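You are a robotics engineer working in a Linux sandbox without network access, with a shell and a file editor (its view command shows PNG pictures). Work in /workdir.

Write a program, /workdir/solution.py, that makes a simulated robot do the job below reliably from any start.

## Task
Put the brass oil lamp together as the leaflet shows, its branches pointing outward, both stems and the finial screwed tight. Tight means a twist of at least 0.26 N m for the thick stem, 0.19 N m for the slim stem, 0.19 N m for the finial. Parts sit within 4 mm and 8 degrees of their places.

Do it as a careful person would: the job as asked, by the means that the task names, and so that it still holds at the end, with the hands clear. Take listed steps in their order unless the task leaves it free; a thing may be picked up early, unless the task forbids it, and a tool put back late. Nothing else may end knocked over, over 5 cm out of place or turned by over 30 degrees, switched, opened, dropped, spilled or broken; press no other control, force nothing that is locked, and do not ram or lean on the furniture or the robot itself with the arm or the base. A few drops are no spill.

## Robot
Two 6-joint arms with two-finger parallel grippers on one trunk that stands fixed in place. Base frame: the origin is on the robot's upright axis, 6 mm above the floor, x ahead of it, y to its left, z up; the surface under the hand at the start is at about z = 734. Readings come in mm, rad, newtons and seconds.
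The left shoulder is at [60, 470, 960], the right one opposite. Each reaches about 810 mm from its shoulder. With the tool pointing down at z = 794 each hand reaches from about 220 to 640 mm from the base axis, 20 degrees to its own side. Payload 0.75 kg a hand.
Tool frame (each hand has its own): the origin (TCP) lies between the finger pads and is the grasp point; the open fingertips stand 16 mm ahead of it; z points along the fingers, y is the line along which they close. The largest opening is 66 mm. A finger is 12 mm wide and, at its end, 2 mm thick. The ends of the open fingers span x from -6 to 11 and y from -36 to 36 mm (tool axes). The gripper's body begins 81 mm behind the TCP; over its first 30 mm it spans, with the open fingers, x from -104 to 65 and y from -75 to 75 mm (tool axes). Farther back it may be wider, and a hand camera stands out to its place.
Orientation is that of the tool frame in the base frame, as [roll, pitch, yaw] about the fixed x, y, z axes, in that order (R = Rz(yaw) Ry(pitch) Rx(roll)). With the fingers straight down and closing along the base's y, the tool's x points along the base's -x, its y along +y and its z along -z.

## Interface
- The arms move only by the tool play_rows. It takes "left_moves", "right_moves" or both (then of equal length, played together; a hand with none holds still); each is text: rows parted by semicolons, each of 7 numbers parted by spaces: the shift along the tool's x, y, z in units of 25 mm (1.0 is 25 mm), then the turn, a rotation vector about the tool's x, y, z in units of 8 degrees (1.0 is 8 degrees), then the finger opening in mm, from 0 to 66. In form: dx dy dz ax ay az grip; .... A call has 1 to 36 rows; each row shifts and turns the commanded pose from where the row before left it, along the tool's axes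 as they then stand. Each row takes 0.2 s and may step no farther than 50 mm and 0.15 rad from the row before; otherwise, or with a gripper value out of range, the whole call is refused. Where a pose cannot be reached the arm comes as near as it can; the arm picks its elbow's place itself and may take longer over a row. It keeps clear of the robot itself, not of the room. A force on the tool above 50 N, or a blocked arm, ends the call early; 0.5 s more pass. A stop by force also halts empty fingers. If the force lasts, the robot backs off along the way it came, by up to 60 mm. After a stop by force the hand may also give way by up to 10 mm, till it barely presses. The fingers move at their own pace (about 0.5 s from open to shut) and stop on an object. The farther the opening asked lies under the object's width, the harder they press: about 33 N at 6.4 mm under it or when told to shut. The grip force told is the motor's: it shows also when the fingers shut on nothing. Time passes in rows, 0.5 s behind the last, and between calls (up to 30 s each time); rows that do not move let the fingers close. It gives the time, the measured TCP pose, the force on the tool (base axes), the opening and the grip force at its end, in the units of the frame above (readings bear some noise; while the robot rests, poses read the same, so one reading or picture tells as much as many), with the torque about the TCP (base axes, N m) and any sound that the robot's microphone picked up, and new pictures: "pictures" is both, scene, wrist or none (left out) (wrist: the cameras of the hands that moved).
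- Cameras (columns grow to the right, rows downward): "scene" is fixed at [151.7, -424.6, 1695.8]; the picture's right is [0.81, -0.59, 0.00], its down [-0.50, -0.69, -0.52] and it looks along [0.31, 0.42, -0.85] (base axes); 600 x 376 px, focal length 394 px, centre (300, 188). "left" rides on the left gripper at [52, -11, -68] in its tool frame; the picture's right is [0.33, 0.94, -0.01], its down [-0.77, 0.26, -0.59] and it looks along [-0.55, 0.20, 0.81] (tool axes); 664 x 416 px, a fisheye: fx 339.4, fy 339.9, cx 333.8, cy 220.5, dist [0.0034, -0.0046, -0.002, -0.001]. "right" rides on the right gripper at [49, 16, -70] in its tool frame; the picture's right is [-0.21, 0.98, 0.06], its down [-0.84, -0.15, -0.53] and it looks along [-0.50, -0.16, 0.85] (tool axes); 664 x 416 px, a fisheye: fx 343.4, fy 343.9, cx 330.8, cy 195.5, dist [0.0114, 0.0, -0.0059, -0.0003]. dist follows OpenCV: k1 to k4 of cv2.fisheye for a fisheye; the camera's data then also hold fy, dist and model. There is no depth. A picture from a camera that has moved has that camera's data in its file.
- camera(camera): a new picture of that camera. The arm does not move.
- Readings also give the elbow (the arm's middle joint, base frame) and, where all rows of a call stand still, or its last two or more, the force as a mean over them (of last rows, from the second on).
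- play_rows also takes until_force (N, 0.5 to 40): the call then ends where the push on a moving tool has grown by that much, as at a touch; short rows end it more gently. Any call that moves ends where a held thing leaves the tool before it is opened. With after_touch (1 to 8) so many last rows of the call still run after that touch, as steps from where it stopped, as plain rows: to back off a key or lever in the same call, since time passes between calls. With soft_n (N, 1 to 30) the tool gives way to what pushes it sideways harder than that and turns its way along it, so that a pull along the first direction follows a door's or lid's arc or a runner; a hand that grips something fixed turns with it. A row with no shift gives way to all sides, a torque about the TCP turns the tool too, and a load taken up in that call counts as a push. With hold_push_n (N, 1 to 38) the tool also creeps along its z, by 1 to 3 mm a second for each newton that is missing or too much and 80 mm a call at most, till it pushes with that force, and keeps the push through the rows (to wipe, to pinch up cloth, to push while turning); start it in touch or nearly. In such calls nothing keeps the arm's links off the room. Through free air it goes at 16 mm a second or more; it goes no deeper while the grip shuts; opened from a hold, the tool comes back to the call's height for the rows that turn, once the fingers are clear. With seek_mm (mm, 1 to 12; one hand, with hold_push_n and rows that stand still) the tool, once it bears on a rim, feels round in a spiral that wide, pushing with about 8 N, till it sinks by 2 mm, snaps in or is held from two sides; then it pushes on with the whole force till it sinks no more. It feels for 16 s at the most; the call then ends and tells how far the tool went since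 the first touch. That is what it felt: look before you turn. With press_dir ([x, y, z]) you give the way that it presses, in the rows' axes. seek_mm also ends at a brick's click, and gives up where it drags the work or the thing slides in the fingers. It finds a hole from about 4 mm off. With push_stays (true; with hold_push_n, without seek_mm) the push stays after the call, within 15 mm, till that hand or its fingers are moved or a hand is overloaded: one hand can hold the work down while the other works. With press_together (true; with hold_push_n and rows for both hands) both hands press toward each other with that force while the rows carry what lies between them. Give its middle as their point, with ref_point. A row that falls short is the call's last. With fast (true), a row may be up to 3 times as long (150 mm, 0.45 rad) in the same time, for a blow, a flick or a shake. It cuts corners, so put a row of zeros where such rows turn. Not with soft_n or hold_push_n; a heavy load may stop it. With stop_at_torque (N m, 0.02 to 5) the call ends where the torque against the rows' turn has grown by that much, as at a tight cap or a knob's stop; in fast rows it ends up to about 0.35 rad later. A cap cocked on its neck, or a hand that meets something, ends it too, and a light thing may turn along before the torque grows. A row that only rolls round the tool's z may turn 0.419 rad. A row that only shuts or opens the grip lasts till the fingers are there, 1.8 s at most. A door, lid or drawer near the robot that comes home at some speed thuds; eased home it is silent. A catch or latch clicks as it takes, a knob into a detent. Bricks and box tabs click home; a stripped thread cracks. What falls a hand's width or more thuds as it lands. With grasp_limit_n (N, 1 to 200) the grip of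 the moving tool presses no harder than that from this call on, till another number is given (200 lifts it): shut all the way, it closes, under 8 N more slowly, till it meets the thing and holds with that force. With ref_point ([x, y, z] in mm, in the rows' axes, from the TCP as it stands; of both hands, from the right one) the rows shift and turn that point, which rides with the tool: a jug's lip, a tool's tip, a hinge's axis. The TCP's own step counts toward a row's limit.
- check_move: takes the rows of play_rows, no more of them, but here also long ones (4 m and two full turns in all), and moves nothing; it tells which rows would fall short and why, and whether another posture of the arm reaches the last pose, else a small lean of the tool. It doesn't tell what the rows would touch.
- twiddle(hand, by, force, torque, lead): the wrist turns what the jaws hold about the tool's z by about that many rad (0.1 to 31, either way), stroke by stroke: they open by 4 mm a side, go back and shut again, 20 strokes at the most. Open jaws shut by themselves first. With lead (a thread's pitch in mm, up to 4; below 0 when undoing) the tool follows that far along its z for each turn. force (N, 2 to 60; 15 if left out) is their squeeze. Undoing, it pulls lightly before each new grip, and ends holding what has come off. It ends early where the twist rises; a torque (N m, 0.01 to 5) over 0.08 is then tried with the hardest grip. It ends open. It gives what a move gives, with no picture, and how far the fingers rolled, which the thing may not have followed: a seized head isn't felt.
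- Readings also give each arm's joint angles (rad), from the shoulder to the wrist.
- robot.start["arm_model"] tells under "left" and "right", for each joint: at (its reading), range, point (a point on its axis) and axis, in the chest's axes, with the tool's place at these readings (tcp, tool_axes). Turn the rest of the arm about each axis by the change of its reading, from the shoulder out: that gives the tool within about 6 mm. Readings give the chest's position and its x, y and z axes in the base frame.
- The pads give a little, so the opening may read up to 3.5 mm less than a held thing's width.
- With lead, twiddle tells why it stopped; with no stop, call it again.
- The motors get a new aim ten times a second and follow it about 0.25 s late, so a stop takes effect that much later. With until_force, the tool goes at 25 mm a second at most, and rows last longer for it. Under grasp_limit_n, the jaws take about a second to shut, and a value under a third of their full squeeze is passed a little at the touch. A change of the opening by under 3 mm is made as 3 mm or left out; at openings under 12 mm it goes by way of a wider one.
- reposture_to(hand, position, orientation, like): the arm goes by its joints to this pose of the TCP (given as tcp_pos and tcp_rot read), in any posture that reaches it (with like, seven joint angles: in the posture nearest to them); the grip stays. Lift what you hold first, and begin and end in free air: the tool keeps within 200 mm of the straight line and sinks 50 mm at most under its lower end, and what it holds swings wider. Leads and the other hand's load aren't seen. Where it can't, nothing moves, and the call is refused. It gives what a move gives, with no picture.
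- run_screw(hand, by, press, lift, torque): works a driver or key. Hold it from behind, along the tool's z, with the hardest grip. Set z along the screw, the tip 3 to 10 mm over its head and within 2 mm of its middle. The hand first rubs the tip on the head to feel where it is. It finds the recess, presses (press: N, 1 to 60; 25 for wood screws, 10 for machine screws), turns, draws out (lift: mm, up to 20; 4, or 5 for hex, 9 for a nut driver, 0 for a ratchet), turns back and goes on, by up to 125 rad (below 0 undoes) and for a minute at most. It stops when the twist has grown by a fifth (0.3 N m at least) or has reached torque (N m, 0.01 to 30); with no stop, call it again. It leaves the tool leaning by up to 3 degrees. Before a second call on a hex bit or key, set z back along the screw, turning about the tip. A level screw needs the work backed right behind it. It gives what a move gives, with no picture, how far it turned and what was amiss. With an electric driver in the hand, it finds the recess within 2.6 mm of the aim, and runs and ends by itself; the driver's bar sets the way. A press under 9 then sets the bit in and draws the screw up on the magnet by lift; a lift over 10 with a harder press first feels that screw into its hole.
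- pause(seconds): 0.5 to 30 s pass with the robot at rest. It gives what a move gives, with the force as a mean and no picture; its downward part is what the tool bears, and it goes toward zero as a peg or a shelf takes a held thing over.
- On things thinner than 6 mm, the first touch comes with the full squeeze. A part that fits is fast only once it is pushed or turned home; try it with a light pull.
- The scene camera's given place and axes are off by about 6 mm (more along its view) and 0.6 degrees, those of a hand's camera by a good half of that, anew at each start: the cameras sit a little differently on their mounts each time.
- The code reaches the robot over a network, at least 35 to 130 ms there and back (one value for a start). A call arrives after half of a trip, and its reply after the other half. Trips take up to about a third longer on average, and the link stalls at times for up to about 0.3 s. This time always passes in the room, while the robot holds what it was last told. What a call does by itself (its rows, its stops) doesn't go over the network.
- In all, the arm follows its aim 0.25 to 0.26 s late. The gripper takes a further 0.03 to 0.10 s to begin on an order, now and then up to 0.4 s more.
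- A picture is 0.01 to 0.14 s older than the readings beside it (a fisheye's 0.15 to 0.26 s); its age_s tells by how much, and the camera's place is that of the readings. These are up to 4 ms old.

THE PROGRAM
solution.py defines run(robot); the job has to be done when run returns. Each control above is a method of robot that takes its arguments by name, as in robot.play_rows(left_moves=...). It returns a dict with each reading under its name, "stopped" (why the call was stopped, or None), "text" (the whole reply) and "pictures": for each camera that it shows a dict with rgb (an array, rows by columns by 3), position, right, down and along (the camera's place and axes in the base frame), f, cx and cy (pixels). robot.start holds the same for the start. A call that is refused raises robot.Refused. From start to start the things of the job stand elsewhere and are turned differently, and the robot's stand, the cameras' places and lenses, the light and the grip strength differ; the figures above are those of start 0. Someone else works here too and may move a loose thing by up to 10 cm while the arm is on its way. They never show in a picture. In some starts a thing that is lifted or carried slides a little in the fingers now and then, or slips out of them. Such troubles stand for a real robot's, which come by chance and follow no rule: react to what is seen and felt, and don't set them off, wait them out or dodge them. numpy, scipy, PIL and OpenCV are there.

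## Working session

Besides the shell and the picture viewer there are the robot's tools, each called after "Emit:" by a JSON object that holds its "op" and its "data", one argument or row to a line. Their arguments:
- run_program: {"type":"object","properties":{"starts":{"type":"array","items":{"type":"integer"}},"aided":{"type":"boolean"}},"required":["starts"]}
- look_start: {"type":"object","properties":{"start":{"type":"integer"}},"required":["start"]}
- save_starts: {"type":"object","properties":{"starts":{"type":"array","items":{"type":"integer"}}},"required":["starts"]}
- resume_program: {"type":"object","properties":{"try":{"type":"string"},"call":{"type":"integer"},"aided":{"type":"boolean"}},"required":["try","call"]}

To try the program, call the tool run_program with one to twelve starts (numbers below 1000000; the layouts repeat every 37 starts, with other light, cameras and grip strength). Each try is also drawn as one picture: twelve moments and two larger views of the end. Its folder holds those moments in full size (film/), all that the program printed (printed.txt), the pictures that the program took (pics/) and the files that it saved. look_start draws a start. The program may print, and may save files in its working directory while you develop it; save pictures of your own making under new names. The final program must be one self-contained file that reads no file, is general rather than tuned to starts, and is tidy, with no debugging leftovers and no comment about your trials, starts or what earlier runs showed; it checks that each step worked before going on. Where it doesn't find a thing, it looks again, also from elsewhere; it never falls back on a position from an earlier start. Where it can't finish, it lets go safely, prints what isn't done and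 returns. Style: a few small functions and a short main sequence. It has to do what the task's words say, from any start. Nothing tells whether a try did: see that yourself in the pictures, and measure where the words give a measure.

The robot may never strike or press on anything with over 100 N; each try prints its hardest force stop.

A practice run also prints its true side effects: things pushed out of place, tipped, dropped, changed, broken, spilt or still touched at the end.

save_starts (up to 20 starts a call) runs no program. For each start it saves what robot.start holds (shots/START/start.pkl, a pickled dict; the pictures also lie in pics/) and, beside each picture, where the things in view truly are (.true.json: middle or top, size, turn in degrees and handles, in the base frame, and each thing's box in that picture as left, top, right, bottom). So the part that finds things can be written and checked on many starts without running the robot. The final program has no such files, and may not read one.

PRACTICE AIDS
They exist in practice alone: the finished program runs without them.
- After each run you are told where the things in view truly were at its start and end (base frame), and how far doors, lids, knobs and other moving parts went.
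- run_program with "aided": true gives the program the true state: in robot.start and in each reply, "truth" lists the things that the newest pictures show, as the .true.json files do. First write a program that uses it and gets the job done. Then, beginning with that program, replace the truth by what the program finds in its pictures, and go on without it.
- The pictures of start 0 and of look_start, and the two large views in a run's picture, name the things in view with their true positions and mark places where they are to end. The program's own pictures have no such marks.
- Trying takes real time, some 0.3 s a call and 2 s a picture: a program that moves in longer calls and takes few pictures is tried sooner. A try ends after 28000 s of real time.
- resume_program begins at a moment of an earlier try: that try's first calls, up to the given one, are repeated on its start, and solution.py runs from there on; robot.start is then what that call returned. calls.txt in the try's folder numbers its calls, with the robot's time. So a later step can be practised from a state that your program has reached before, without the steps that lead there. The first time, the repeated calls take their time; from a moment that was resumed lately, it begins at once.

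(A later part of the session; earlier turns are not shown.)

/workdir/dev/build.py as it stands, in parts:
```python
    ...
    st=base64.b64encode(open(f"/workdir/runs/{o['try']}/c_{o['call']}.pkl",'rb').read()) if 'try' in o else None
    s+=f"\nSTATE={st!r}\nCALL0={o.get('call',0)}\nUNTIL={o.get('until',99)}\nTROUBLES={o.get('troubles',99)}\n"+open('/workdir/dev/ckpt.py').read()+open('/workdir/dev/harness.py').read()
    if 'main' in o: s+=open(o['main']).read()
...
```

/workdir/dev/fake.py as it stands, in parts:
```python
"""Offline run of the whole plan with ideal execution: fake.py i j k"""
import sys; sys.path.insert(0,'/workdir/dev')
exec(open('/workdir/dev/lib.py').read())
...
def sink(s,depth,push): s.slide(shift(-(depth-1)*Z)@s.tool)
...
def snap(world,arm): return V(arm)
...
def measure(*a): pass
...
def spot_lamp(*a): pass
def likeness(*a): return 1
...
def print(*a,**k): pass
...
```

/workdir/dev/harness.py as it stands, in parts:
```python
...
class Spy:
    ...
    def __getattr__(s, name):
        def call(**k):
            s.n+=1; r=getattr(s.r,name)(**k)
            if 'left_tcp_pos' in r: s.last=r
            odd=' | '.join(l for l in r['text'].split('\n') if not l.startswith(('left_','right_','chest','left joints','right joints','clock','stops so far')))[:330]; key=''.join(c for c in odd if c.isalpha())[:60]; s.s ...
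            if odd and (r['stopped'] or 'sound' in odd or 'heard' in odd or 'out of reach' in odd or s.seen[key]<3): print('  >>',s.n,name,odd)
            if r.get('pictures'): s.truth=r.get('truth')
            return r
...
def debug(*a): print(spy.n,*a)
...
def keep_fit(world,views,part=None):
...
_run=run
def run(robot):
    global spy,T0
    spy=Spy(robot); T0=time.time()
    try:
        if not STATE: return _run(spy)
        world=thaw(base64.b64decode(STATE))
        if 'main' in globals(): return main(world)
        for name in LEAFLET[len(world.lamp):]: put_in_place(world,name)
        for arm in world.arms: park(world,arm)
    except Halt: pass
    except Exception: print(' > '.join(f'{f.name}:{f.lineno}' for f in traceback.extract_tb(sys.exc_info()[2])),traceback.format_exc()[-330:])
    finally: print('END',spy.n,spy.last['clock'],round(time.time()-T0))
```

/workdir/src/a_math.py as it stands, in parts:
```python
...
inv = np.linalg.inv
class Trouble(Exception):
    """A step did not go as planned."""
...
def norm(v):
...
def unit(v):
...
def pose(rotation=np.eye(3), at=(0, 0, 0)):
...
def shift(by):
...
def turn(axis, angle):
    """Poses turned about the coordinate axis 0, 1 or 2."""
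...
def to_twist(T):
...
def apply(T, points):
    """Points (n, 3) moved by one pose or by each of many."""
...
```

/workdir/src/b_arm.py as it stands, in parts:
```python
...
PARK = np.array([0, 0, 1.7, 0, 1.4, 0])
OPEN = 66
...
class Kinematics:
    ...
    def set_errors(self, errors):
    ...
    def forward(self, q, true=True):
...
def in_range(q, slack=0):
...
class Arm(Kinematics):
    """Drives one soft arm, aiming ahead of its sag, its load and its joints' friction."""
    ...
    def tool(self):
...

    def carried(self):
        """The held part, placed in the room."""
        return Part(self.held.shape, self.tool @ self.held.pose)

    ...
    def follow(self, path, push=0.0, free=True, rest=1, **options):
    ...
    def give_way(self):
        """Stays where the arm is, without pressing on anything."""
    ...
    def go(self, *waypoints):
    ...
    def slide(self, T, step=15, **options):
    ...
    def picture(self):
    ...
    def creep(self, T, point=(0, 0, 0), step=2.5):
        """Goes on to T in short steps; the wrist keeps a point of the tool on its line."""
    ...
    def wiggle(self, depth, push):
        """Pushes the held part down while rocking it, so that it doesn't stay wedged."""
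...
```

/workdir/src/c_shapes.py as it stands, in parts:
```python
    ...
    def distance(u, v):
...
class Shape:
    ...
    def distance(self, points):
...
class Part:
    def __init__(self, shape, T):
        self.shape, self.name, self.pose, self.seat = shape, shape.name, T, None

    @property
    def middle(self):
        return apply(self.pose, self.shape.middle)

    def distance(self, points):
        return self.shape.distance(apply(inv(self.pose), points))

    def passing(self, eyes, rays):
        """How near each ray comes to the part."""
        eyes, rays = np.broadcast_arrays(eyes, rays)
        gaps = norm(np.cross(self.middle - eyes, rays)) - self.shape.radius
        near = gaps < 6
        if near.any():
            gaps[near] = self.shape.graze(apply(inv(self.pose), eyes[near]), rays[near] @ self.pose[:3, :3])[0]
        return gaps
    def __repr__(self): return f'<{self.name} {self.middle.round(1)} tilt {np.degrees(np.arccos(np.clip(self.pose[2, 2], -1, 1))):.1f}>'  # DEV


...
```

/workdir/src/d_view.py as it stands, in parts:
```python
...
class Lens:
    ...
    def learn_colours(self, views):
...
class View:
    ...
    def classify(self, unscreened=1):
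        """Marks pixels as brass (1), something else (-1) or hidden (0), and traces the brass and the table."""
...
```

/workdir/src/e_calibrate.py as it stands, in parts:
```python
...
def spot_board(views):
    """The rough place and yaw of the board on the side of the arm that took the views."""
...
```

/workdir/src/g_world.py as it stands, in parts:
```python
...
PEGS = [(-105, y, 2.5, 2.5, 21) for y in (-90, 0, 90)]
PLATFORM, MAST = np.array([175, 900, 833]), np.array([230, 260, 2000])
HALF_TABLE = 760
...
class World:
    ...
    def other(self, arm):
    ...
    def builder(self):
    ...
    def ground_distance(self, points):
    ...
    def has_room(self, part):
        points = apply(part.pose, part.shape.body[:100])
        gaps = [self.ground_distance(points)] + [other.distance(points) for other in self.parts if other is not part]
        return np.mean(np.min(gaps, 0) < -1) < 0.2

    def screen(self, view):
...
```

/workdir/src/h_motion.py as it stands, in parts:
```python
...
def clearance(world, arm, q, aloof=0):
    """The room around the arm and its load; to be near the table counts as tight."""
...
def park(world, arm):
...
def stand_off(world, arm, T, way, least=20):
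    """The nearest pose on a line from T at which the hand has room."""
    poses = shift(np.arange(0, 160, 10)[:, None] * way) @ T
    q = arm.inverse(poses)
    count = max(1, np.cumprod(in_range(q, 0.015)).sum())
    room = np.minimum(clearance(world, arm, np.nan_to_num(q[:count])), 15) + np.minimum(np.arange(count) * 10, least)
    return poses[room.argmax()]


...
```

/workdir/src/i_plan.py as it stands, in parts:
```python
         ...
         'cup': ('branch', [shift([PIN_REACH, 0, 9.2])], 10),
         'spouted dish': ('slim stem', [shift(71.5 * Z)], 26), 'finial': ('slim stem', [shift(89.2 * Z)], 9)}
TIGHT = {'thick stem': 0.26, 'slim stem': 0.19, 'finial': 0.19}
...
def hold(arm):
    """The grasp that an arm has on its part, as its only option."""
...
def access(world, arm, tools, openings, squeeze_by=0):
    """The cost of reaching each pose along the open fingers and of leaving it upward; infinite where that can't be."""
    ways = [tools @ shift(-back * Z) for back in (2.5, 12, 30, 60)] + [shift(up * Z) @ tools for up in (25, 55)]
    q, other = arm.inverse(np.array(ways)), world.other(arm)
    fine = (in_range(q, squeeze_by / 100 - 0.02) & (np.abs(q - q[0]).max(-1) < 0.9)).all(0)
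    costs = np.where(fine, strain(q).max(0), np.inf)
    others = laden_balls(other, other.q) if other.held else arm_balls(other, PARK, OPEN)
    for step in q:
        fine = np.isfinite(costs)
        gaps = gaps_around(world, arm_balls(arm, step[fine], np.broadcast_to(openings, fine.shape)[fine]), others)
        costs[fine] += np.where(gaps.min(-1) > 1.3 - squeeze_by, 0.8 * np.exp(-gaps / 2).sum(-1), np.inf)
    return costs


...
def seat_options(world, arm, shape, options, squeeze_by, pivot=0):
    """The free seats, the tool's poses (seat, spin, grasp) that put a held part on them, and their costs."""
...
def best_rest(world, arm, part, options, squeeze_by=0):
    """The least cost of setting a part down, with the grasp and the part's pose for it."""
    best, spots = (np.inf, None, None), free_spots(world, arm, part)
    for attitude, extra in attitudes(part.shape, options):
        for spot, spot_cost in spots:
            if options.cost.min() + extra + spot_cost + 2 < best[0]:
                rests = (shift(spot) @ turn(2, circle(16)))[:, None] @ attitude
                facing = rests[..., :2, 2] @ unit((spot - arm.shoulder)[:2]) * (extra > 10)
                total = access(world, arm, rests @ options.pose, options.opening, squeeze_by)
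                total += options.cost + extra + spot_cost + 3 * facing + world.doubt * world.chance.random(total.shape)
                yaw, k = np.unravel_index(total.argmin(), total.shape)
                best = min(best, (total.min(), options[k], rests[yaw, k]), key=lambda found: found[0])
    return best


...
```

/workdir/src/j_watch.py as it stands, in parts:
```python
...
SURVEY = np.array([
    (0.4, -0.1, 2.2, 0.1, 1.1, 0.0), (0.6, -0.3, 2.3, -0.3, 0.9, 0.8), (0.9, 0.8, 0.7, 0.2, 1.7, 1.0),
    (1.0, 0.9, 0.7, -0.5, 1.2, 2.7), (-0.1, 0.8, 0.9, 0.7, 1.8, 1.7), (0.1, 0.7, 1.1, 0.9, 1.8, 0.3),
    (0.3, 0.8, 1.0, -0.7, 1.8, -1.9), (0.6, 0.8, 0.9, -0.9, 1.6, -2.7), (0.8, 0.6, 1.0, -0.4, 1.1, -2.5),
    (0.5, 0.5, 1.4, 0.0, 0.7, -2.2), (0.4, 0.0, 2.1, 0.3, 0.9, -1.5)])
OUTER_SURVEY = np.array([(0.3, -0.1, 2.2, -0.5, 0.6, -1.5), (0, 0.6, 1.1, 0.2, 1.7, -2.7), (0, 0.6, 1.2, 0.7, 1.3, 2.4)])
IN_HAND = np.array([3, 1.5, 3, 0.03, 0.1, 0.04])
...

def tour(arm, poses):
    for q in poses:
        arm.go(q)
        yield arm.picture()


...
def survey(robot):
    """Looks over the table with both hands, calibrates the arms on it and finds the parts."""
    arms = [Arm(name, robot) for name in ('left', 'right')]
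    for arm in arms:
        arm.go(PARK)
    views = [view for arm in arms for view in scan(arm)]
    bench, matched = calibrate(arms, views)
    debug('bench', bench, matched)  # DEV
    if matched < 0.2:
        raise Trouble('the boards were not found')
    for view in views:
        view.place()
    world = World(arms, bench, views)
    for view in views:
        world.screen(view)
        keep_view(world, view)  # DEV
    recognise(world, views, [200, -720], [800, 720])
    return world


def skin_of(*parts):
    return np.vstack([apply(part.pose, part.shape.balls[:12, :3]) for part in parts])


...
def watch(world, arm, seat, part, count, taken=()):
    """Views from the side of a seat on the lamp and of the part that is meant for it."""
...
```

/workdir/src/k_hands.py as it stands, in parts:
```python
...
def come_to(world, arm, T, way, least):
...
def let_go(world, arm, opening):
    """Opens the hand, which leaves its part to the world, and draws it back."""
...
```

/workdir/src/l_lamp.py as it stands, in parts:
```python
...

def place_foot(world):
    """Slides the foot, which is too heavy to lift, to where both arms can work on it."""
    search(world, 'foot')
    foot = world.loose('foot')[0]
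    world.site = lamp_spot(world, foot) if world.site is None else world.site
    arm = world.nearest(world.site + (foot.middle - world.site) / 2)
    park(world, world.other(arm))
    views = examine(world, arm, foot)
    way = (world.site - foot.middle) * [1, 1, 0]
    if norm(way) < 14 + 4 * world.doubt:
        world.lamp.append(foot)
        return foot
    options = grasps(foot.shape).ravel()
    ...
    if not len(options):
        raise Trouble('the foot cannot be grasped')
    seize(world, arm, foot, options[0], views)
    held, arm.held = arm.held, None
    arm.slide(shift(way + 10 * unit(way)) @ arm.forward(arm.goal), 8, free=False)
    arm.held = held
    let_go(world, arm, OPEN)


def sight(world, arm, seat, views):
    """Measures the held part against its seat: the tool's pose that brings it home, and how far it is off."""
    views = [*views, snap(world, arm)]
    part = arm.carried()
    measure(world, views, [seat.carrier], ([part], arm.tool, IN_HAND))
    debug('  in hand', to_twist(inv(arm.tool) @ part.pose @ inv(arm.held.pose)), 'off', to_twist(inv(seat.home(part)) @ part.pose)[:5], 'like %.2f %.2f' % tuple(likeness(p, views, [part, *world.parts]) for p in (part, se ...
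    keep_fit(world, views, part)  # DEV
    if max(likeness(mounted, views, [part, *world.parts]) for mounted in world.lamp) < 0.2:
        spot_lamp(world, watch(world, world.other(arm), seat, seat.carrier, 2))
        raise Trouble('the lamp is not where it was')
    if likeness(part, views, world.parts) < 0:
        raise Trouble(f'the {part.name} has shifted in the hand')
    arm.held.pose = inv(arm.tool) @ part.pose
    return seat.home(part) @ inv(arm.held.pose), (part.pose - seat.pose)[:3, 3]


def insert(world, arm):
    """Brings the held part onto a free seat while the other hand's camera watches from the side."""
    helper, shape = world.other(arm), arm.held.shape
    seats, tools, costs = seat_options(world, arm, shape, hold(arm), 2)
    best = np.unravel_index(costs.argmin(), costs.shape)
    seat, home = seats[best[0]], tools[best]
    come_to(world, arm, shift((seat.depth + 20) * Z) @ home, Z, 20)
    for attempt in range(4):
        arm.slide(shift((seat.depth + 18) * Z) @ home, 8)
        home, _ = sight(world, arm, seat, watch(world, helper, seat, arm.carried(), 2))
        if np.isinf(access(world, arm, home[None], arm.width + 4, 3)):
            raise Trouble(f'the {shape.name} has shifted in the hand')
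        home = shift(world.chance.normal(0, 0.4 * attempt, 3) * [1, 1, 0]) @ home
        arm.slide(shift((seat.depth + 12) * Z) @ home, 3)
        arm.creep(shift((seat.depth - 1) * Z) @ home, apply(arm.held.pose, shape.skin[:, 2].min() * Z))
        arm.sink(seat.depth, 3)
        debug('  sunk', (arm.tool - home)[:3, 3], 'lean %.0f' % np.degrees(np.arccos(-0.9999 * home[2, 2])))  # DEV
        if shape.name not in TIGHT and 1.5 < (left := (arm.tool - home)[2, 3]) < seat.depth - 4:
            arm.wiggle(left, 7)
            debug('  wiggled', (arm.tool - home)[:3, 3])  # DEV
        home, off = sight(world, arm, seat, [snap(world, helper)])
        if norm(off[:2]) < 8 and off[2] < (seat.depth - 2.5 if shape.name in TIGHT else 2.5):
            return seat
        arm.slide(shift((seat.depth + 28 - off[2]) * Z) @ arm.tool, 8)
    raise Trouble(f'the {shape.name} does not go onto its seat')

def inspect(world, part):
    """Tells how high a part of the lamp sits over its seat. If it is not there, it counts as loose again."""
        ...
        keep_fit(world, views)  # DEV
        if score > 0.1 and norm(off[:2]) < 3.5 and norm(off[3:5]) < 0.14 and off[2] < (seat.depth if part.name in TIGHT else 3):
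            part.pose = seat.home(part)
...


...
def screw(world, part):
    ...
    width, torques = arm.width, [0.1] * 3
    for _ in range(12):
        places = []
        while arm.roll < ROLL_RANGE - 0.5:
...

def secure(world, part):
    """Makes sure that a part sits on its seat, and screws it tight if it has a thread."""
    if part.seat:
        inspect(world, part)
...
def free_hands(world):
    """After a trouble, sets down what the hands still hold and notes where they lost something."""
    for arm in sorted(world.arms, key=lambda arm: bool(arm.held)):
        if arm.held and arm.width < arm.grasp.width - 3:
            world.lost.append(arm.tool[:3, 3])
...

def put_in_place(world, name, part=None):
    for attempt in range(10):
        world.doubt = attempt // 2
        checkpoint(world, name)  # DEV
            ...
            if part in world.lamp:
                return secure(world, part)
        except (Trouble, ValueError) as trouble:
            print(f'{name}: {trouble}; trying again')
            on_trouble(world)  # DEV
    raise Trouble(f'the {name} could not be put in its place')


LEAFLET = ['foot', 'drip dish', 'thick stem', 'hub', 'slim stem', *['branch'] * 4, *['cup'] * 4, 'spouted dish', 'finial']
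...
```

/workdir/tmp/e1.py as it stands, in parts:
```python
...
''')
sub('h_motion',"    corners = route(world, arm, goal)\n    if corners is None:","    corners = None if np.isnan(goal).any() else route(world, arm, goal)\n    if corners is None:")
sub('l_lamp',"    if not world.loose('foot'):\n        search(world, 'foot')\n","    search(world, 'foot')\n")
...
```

```bash
cd /workdir/dev && cat > ../tmp/e.py <<'E'
import sys; sys.path.insert(0,'/workdir/dev'); from ed import *
sub('b_arm','''    @property
    def roll(self):''','''    def is_fast(self):
        """Turns the held part in a little, and tells whether it then withstands a light pull."""
        self.give_way()
        self.slide(self.carried().pose @ turn(2, -0.15) @ inv(self.held.pose), push=3, free=False)
        height = self.tool[2, 3]
        self.follow([self.goal], -6, free=False)
        fast = self.tool[2, 3] < height + 3
        debug('  pulled', round(self.tool[2, 3] - height, 1))  # DEV
        self.give_way()
        return fast

    @property
    def roll(self):''')
sub('b_arm','''    def carried(self):''','''    @property
    def has_lost_hold(self):
        return self.held and self.width < self.grasp.width - 3

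    def carried(self):''')
sub('l_lamp',"if arm.held and arm.width < arm.grasp.width - 3:","if arm.has_lost_hold:")
sub('g_world',"np.array([175, 900, 833])","np.array([185, 900, 845])")
sub('g_world','''        points = apply(part.pose, part.shape.body[:100])
        gaps = [self.ground_distance(points)] + [other.distance(points) for other in self.parts if other is not part]
        return np.mean(np.min(gaps, 0) < -1) < 0.2
''','''        """Whether a part rests on something without reaching into it."""
        points = apply(part.pose, part.shape.body[:100])
        gaps = np.min([self.ground_distance(points)] + [other.distance(points) for other in self.parts if other is not part], 0)
        return np.mean(gaps < -1) < 0.2 and gaps.min() < 12
''')
sub('h_motion','''    room = np.minimum(clearance(world, arm, np.nan_to_num(q[:count])), 15) + np.minimum(np.arange(count) * 10, least)
    return poses[room.argmax()]
''','''    gaps = clearance(world, arm, np.nan_to_num(q[:count]))
    gaps = gaps[:np.cumprod(gaps > np.minimum(np.maximum.accumulate(gaps) - 6, 4)).sum()]
    return poses[(np.minimum(gaps, 15) + np.minimum(np.arange(len(gaps)) * 10, least)).argmax()]
''')
sub('i_plan','''    fine = (in_range(q, squeeze_by / 100 - 0.02) & ''','''    slack = (squeeze_by - 2) / 100 * np.array([1, 1, 10 if squeeze_by < 2 else 1, 1, 1, 1])
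    fine = (in_range(q, slack) & ''')
sub('i_plan','''                total = access(world, arm, rests @ options.pose, options.opening, squeeze_by)
''','''                stranded = (rests[..., 2, 2] > 0.9) * (part.name == 'branch') * (norm((spot - world.builder.shoulder)[:2]) > 590)
                total = access(world, arm, rests @ options.pose, options.opening, squeeze_by) + 70 * stranded
''')
sub('i_plan',"[shift(89.2 * Z)], 9)}","[shift(89.2 * Z)], 10)}")
sub('i_plan',"[shift(71.5 * Z)], 26)","[shift(71.5 * Z)], 27)")
sub('l_lamp','''    held, arm.held = arm.held, None
    arm.slide(shift(way + 10 * unit(way)) @ arm.forward(arm.goal), 8, free=False)
    arm.held = held
    let_go(world, arm, OPEN)
''','''    drag(world, arm, arm.tool[:3, 3] + way)
''')
sub('l_lamp','''def place_foot(world):''','''def drag(world, arm, target):
    """Slides the held part over the table, which bears its weight, and leaves it there."""
    held, arm.held = arm.held, None
    try:
        for _ in range(3):
            arm.slide(shift((target - arm.tool[:3, 3]) * [1, 1, 0]) @ arm.forward(arm.goal), 8, free=False)
    finally:
        arm.held = held
        let_go(world, arm, OPEN)


def place_foot(world):''')
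cut('l_lamp','def sight(','def inspect(','''def sight(world, arm, seat, views):
    """Measures the held part against its seat: the tool's pose that brings it home, and what was amiss."""
    views = [*views, snap(world, arm)]
    part = arm.carried()
    measure(world, views, [seat.carrier], ([part], arm.tool, IN_HAND))
    debug('  in hand', to_twist(inv(arm.tool) @ part.pose @ inv(arm.held.pose)), 'off', to_twist(inv(seat.home(part)) @ part.pose)[:5], 'like %.2f %.2f' % tuple(likeness(p, views, [part, *world.parts]) for p in (part, seat.carrier)), 'lamp', world.lamp[0].pose[:3, 3])  # DEV
    keep_fit(world, views, part)  # DEV
    if max(likeness(mounted, views, [part, *world.parts]) for mounted in world.lamp) < 0.2:
        spot_lamp(world, watch(world, world.other(arm), seat, seat.carrier, 2))
        raise Trouble('the lamp is not where it was')
    seen = likeness(part, views, world.parts) >= 0
    if seen:
        arm.held.pose = inv(arm.tool) @ part.pose
    return seen


def lower(arm, seat, home):
    """Lowers the held part onto its seat. A thread that catches may stop the arm with its jerk."""
    shape = arm.held.shape
    try:
        arm.slide(shift((seat.depth + 12) * Z) @ home, 3)
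        arm.creep(shift((seat.depth - 1) * Z) @ home, apply(arm.held.pose, shape.skin[:, 2].min() * Z))
        arm.sink(seat.depth, 3)
        debug('  sunk', (arm.tool - home)[:3, 3], 'lean %.0f' % np.degrees(np.arccos(-0.9999 * home[2, 2])))  # DEV
        for push in 7, 10:
            if shape.name not in TIGHT and 1.5 < (left := (arm.tool - home)[2, 3]) < seat.depth - 2:
                arm.wiggle(left, push)
                debug('  wiggled', (arm.tool - home)[:3, 3])  # DEV
    except Trouble:
        if arm.has_lost_hold:
            raise
        arm.give_way()


def is_home(arm, seat, patience):
    """Whether the held part is on its seat or on the start of its thread, which for the finial is the stud's very tip."""
    off = (arm.carried().pose - seat.pose)[:3, 3]
    aside, height = norm(off[:2]), off[2]
    if seat.name not in TIGHT:
        return aside < 8 and height < 2.5
    centred = seat.name == 'finial' and aside < 1.6 + 0.6 * patience
    return aside < 8 and height < seat.depth + 3 and (height < 0.78 * seat.depth or centred or arm.is_fast())


def insert(world, arm):
    """Brings the held part onto a free seat while the other hand's camera watches from the side."""
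    helper, shape = world.other(arm), arm.held.shape
    seats, tools, costs = seat_options(world, arm, shape, hold(arm), 2)
    best = np.unravel_index(costs.argmin(), costs.shape)
    seat, home = seats[best[0]], tools[best]
    come_to(world, arm, shift((seat.depth + 20) * Z) @ home, Z, 20)
    for attempt in range(4):
        arm.slide(shift((seat.depth + 18) * Z) @ home, 8)
        seen = sight(world, arm, seat, watch(world, helper, seat, arm.carried(), 2))
        home = shift(world.chance.normal(0, 0.4 * attempt, 3) * [1, 1, 0]) @ seat.home(arm.carried()) @ inv(arm.held.pose)
        if not seen or np.isinf(access(world, arm, home[None], arm.width + 4, 3)):
            raise Trouble(f'the {shape.name} has shifted in the hand')
        lower(arm, seat, home)
        sight(world, arm, seat, [snap(world, helper)])
        if is_home(arm, seat, attempt):
            return seat
        arm.slide(shift((seat.depth + 28 - (arm.tool - home)[2, 3]) * Z) @ arm.tool, 8)
        home = seat.home(arm.carried()) @ inv(arm.held.pose)
    raise Trouble(f'the {shape.name} does not go onto its seat')


''')
sub('l_lamp','''Measures the held part against its seat: the tool's pose that brings it home, and what was amiss.''','''Measures the lamp and the held part together, and tells whether the views show that part.''')
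sub('l_lamp',"(seat.depth if part.name in TIGHT else 3)","3 + seat.depth * (part.name in TIGHT)")
sub('l_lamp',"    for _ in range(12):\n        places","    for _ in range(18):\n        places")
sub('l_lamp',"for attempt in range(10):","for attempt in range(14):")
cut('l_lamp','def run(robot)',None,'''def build(world):
    for step, name in enumerate(LEAFLET):
        if not put_in_place(world, name):
            return print('Not done:', ', '.join(LEAFLET[step:]))
    if not all(put_in_place(world, 'cup', part) for part in list(world.lamp) if part.name == 'cup'):
        print('Not done: a cup has come off again')


def clear_hands(world):
    for _ in range(3):
        try:
            free_hands(world)
            return [park(world, arm) for arm in world.arms]
        except Trouble as trouble:
            print(f'The hands are not clear yet: {trouble}')


def run(robot):
    world = find_bench(robot)
    if world is None:
        return print('Not done:', ', '.join(LEAFLET))
    build(world)
    clear_hands(world)
''')
sub('l_lamp','''                return secure(world, part)
''','''                secure(world, part)
                return True
''')
sub('l_lamp',"    raise Trouble(f'the {name} could not be put in its place')\n","    return False\n")
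sub('l_lamp',"def put_in_place(world, name, part=None):\n","def put_in_place(world, name, part=None):\n    \"\"\"Does one step of the leaflet, anew after each trouble, and tells whether it worked.\"\"\"\n")
cut('j_watch','def tour(','    bench, matched','''def tour(arm, poses, lift):
    for q in poses:
        arm.go(q + [0, -lift, lift, 0, 0, 0])
        yield arm.picture()


def scan(arm, lift):
    """Views of an arm's half of the table, the last ones from as far out as its board leaves room for."""
    views = list(tour(arm, SURVEY, lift))
    arm.lens.learn_colours(views)
    _, y, _ = spot_board([view.classify() for view in views])
    views += [view.classify() for view in tour(arm, OUTER_SURVEY - [np.clip((abs(y) - 160) / 500, 0, 0.5), 0, 0, 0, 0, 0], lift)]
    arm.go(PARK)
    return views


def survey(arms, lift):
    """Looks over the table with both hands, calibrates the arms on it and finds the parts."""
    for arm in arms:
        arm.set_errors(np.zeros(18))
        arm.go(PARK)
    views = [view for arm in arms for view in scan(arm, lift)]
''')
sub('j_watch','''def skin_of(''','''def find_bench(robot):
    arms = [Arm(name, robot) for name in ('left', 'right')]
    for lift in 0, 0.12, 0.24:
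        try:
            return survey(arms, lift)
        except (Trouble, ValueError) as trouble:
            print(f'{trouble}; looking again from higher up')


def skin_of(''')
sub('/workdir/dev/harness.py','''        for name in LEAFLET[len(world.lamp):]: put_in_place(world,name)
        for arm in world.arms: park(world,arm)
''','''        del LEAFLET[:len(world.lamp)]; build(world); clear_hands(world)
''')
sub('/workdir/dev/harness.py',"'clock','stops so far'","'clock','stops so far','taken'")
E
python3 ../tmp/e.py; cat fake.py fake.sh
```

```text
"""Offline run of the whole plan with ideal execution: fake.py i j k"""
import sys; sys.path.insert(0,'/workdir/dev')
exec(open('/workdir/dev/lib.py').read())
import traceback
cv2.setNumThreads(1)
LOG=[]; N=[0,0]
def debug(*a): pass
def checkpoint(world,name): LOG.append('| '+name[:2]+':'); open(f'/workdir/tmp/fake_{I}_{len(world.lamp)}.pkl','wb').write(freeze(world))
def keep_view(*a): pass
keep_fit=keep_view
def on_trouble(world):
    if sum('TROUBLE' in l for l in LOG)>3: raise Trouble()
    LOG.append('TROUBLE<%s %s>'%(sys.exc_info()[1],[f.name for f in traceback.extract_tb(sys.exc_info()[2])][2:]))
def play(s,aims,**k): s.q=s.goal; s.aim=aims[-1]; s.width=max(s.grip,getattr(s,'w',0)); N[0]+=1; N[1]+=len(aims)*.2+.5
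Arm.play=play
def sink(s,depth,push): s.slide(shift(-(depth-1)*Z)@s.tool)
Arm.sink=sink
class V:
    def __init__(s,arm): s.arm=arm; s.eye=(arm.tool@arm.mount)[:3,3]; N[0]+=2; N[1]+=1.2
def snap(world,arm): return V(arm)
def confirm(world,part,views):
    if part.name!='branch' and part.pose[2,2]>.997: part.pose=frame(part.middle,Z,part.pose[:3,1])@shift(-part.shape.middle)
def measure(*a): pass
def settle(*a,**k): pass
def spot_lamp(*a): pass
def likeness(*a): return 1
def search(world,name):
    if not world.loose(name): raise Skip
class Skip(Exception): pass
def screw(world,part):
    arm,_=grip_upright(world,part,-ROLL_RANGE); arm.twist(4.7); arm.twist(-3); let_go(world,arm,OPEN)
_close=close_on
def close_on(world,arm,part,grasp):
    arm.w=grasp.width; _close(world,arm,part,grasp)
    b=arm_balls(arm,arm.q,grasp.opening); g=(world.distance(b[:,:3],[part])-b[:,3]).min()
    LOG.append(arm.name[0]+'%.0f'%np.degrees(np.arccos(-arm.tool[2,2]*.99999))+('@%.0f'%apply(grasp.pose,9*Z)[0] if part.name=='branch' else '@%.0f'%apply(grasp.pose,9*Z)[2] if part.name in TIGHT else '')+('!%.0f'%g if g<1 else ''))
_sd=set_down
def set_down(world,arm):
    _sd(world,arm); p=world.parts[-1]; LOG.append('S%.0f(%d,%d)'%(np.degrees(np.arccos(p.pose[2,2].clip(-1,1))),*p.middle[:2]))
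    if p.pose[2,2]>.97 and p.name!='branch': p.pose=shift(p.pose[:3,3]-Z*world.ground_distance(p.pose[None,:3,3]))
_ho=hand_over
def hand_over(world,g,m,t):
    LOG.append('H%.0f/%.0f'%(hand_gaps(g,hold(g)[0],world.other(g),t),m[2,3]-world.height)); return _ho(world,g,m,t)
_ins=insert
def insert(world,arm):
    s=_ins(world,arm); LOG.append('I%.0f'%np.degrees(np.arccos(-arm.tool[2,2]*.99999))); return s
_route=route; RS=[]
def old_route(world, arm, goal):
    ends, chance = np.array([arm.goal, goal]), np.random.default_rng(0)
    for k in range(300):
        detour = ends - [0, min(0.07 * k, 0.45), 0, 0, 0, 0]
        if k > 6: detour = detour + chance.random((2, 6)) * (detour[::-1] - detour) + chance.normal(0, 0.15 + k % 100 / 300, (2, 6))
        corners = [*np.clip(detour, JOINT_LOW, JOINT_HIGH)[:2 * k], goal]
        if way_is_free(world, arm, [arm.goal, *corners], 25 - k / 20): return corners,k
    return None,300
def route(world,arm,goal):
    t=time.time(); c=_route(world,arm,goal); t=time.time()-t
    if not c: LOG.append('noroute')
    if 'RS' in os.environ:
        o,k=old_route(world,arm,goal)
        if k>6: RS.append((k,int(length(arm.goal,*o)) if o else 0,int(length(arm.goal,*c)) if c else 0,round(t,1)))
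    return c
import os,atexit; atexit.register(lambda:RS and sys.stdout.write(f'{len(RS)} {np.mean(RS,0)} {[r for r in RS if r[0]>100 or not r[2]]}\n'))
def print(*a,**k): pass
for I in map(int,sys.argv[1:]):
    W=thaw(open(f'/workdir/tmp/world_{I}.pkl','rb').read()); W.site=None; t=time.time(); LOG.clear(); N[:]=0,0
    try:
        for name in LEAFLET:
            try: put_in_place(W,name)
            except Skip: p=Part(W.shapes[name],free_seats(W,name)[0].pose); W.parts.append(p); W.lamp.append(p); LOG.append('-')
        for a in W.arms: park(W,a)
    except Trouble: LOG.append('FAILED')
    except Exception: LOG.append(traceback.format_exc()[-700:])
    sys.stdout.write(f'{I} d={[int(norm((W.lamp[0].middle-a.shoulder)[:2])) for a in W.arms] if W.lamp else 0} '+' '.join(LOG)+' n=%d sim=%.0f cpu=%.0fs\n'%(*N,time.time()-t)); sys.stdout.flush()
export OMP_NUM_THREADS=1 OPENBLAS_NUM_THREADS=1
cd /workdir; python3 dev/fake.py 0 1 2 3 4 5 6 7 8 > tmp/o1 2>&1 & python3 dev/fake.py 9 10 11 12 13 14 15 16 17 > tmp/o2 2>&1; wait; cat tmp/o1 tmp/o2
```

```bash
cd /workdir && wc -l src/*.py && cat dev/fake.py dev/fake.sh
```

```text
  104 src/a_math.py
  235 src/b_arm.py
  195 src/c_shapes.py
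  122 src/d_view.py
   86 src/e_calibrate.py
  156 src/f_find.py
  114 src/g_world.py
  143 src/h_motion.py
  256 src/i_plan.py
  157 src/j_watch.py
  111 src/k_hands.py
  274 src/l_lamp.py
 1953 total
"""Offline run of the whole plan with ideal execution: fake.py i j k"""
import sys; sys.path.insert(0,'/workdir/dev')
exec(open('/workdir/dev/lib.py').read())
import traceback
cv2.setNumThreads(1)
LOG=[]; N=[0,0]
def debug(*a): pass
def checkpoint(world,name): LOG.append('| '+name[:2]+':'); open(f'/workdir/tmp/fake_{I}_{len(world.lamp)}.pkl','wb').write(freeze(world))
def keep_view(*a): pass
keep_fit=keep_view
def on_trouble(world):
    if sum('TROUBLE' in l for l in LOG)>3: raise Trouble()
    LOG.append('TROUBLE<%s %s>'%(sys.exc_info()[1],[f.name for f in traceback.extract_tb(sys.exc_info()[2])][2:]))
def play(s,aims,**k): s.q=s.goal; s.aim=aims[-1]; s.width=max(s.grip,getattr(s,'w',0)); N[0]+=1; N[1]+=len(aims)*.2+.5
Arm.play=play
def sink(s,depth,push): s.slide(shift(-(depth-1)*Z)@s.tool)
Arm.sink=sink
class V:
    def __init__(s,arm): s.arm=arm; s.eye=(arm.tool@arm.mount)[:3,3]; N[0]+=2; N[1]+=1.2
def snap(world,arm): return V(arm)
def confirm(world,part,views):
    if part.name!='branch' and part.pose[2,2]>.997: part.pose=frame(part.middle,Z,part.pose[:3,1])@shift(-part.shape.middle)
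def measure(*a): pass
def settle(*a,**k): pass
def spot_lamp(*a): pass
def likeness(*a): return 1
def search(world,name):
    if not world.loose(name): raise Skip
class Skip(Exception): pass
def screw(world,part):
    arm,_=grip_upright(world,part,-ROLL_RANGE); arm.twist(4.7); arm.twist(-3); let_go(world,arm,OPEN)
_close=close_on
def close_on(world,arm,part,grasp):
    arm.w=grasp.width; _close(world,arm,part,grasp)
    b=arm_balls(arm,arm.q,grasp.opening); g=(world.distance(b[:,:3],[part])-b[:,3]).min()
    LOG.append(arm.name[0]+'%.0f'%np.degrees(np.arccos(-arm.tool[2,2]*.99999))+('@%.0f'%apply(grasp.pose,9*Z)[0] if part.name=='branch' else '@%.0f'%apply(grasp.pose,9*Z)[2] if part.name in TIGHT else '')+('!%.0f'%g if g<1 else ''))
_sd=set_down
def set_down(world,arm):
    _sd(world,arm); p=world.parts[-1]; LOG.append('S%.0f(%d,%d)'%(np.degrees(np.arccos(p.pose[2,2].clip(-1,1))),*p.middle[:2]))
    if p.pose[2,2]>.97 and p.name!='branch': p.pose=shift(p.pose[:3,3]-Z*world.ground_distance(p.pose[None,:3,3]))
_ho=hand_over
def hand_over(world,g,m,t):
    LOG.append('H%.0f/%.0f'%(hand_gaps(g,hold(g)[0],world.other(g),t),m[2,3]-world.height)); return _ho(world,g,m,t)
_ins=insert
def insert(world,arm):
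    s=_ins(world,arm); LOG.append('I%.0f'%np.degrees(np.arccos(-arm.tool[2,2]*.99999))); return s
_route=route; RS=[]
def old_route(world, arm, goal):
    ends, chance = np.array([arm.goal, goal]), np.random.default_rng(0)
    for k in range(300):
        detour = ends - [0, min(0.07 * k, 0.45), 0, 0, 0, 0]
        if k > 6: detour = detour + chance.random((2, 6)) * (detour[::-1] - detour) + chance.normal(0, 0.15 + k % 100 / 300, (2, 6))
        corners = [*np.clip(detour, JOINT_LOW, JOINT_HIGH)[:2 * k], goal]
        if way_is_free(world, arm, [arm.goal, *corners], 25 - k / 20): return corners,k
    return None,300
def route(world,arm,goal):
    t=time.time(); c=_route(world,arm,goal); t=time.time()-t
    if not c: LOG.append('noroute')
    if 'RS' in os.environ:
        o,k=old_route(world,arm,goal)
        if k>6: RS.append((k,int(length(arm.goal,*o)) if o else 0,int(length(arm.goal,*c)) if c else 0,round(t,1)))
    return c
import os,atexit; atexit.register(lambda:RS and sys.stdout.write(f'{len(RS)} {np.mean(RS,0)} {[r for r in RS if r[0]>100 or not r[2]]}\n'))
def print(*a,**k): pass
for I in map(int,sys.argv[1:]):
    W=thaw(open(f'/workdir/tmp/world_{I}.pkl','rb').read()); W.site=None; t=time.time(); LOG.clear(); N[:]=0,0
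    try:
        for name in LEAFLET:
            try: put_in_place(W,name)
            except Skip: p=Part(W.shapes[name],free_seats(W,name)[0].pose); W.parts.append(p); W.lamp.append(p); LOG.append('-')
        for a in W.arms: park(W,a)
    except Trouble: LOG.append('FAILED')
    except Exception: LOG.append(traceback.format_exc()[-700:])
    sys.stdout.write(f'{I} d={[int(norm((W.lamp[0].middle-a.shoulder)[:2])) for a in W.arms] if W.lamp else 0} '+' '.join(LOG)+' n=%d sim=%.0f cpu=%.0fs\n'%(*N,time.time()-t)); sys.stdout.flush()
export OMP_NUM_THREADS=1 OPENBLAS_NUM_THREADS=1
cd /workdir; python3 dev/fake.py 0 1 2 3 4 5 6 7 8 > tmp/o1 2>&1 & python3 dev/fake.py 9 10 11 12 13 14 15 16 17 > tmp/o2 2>&1; wait; cat tmp/o1 tmp/o2
```

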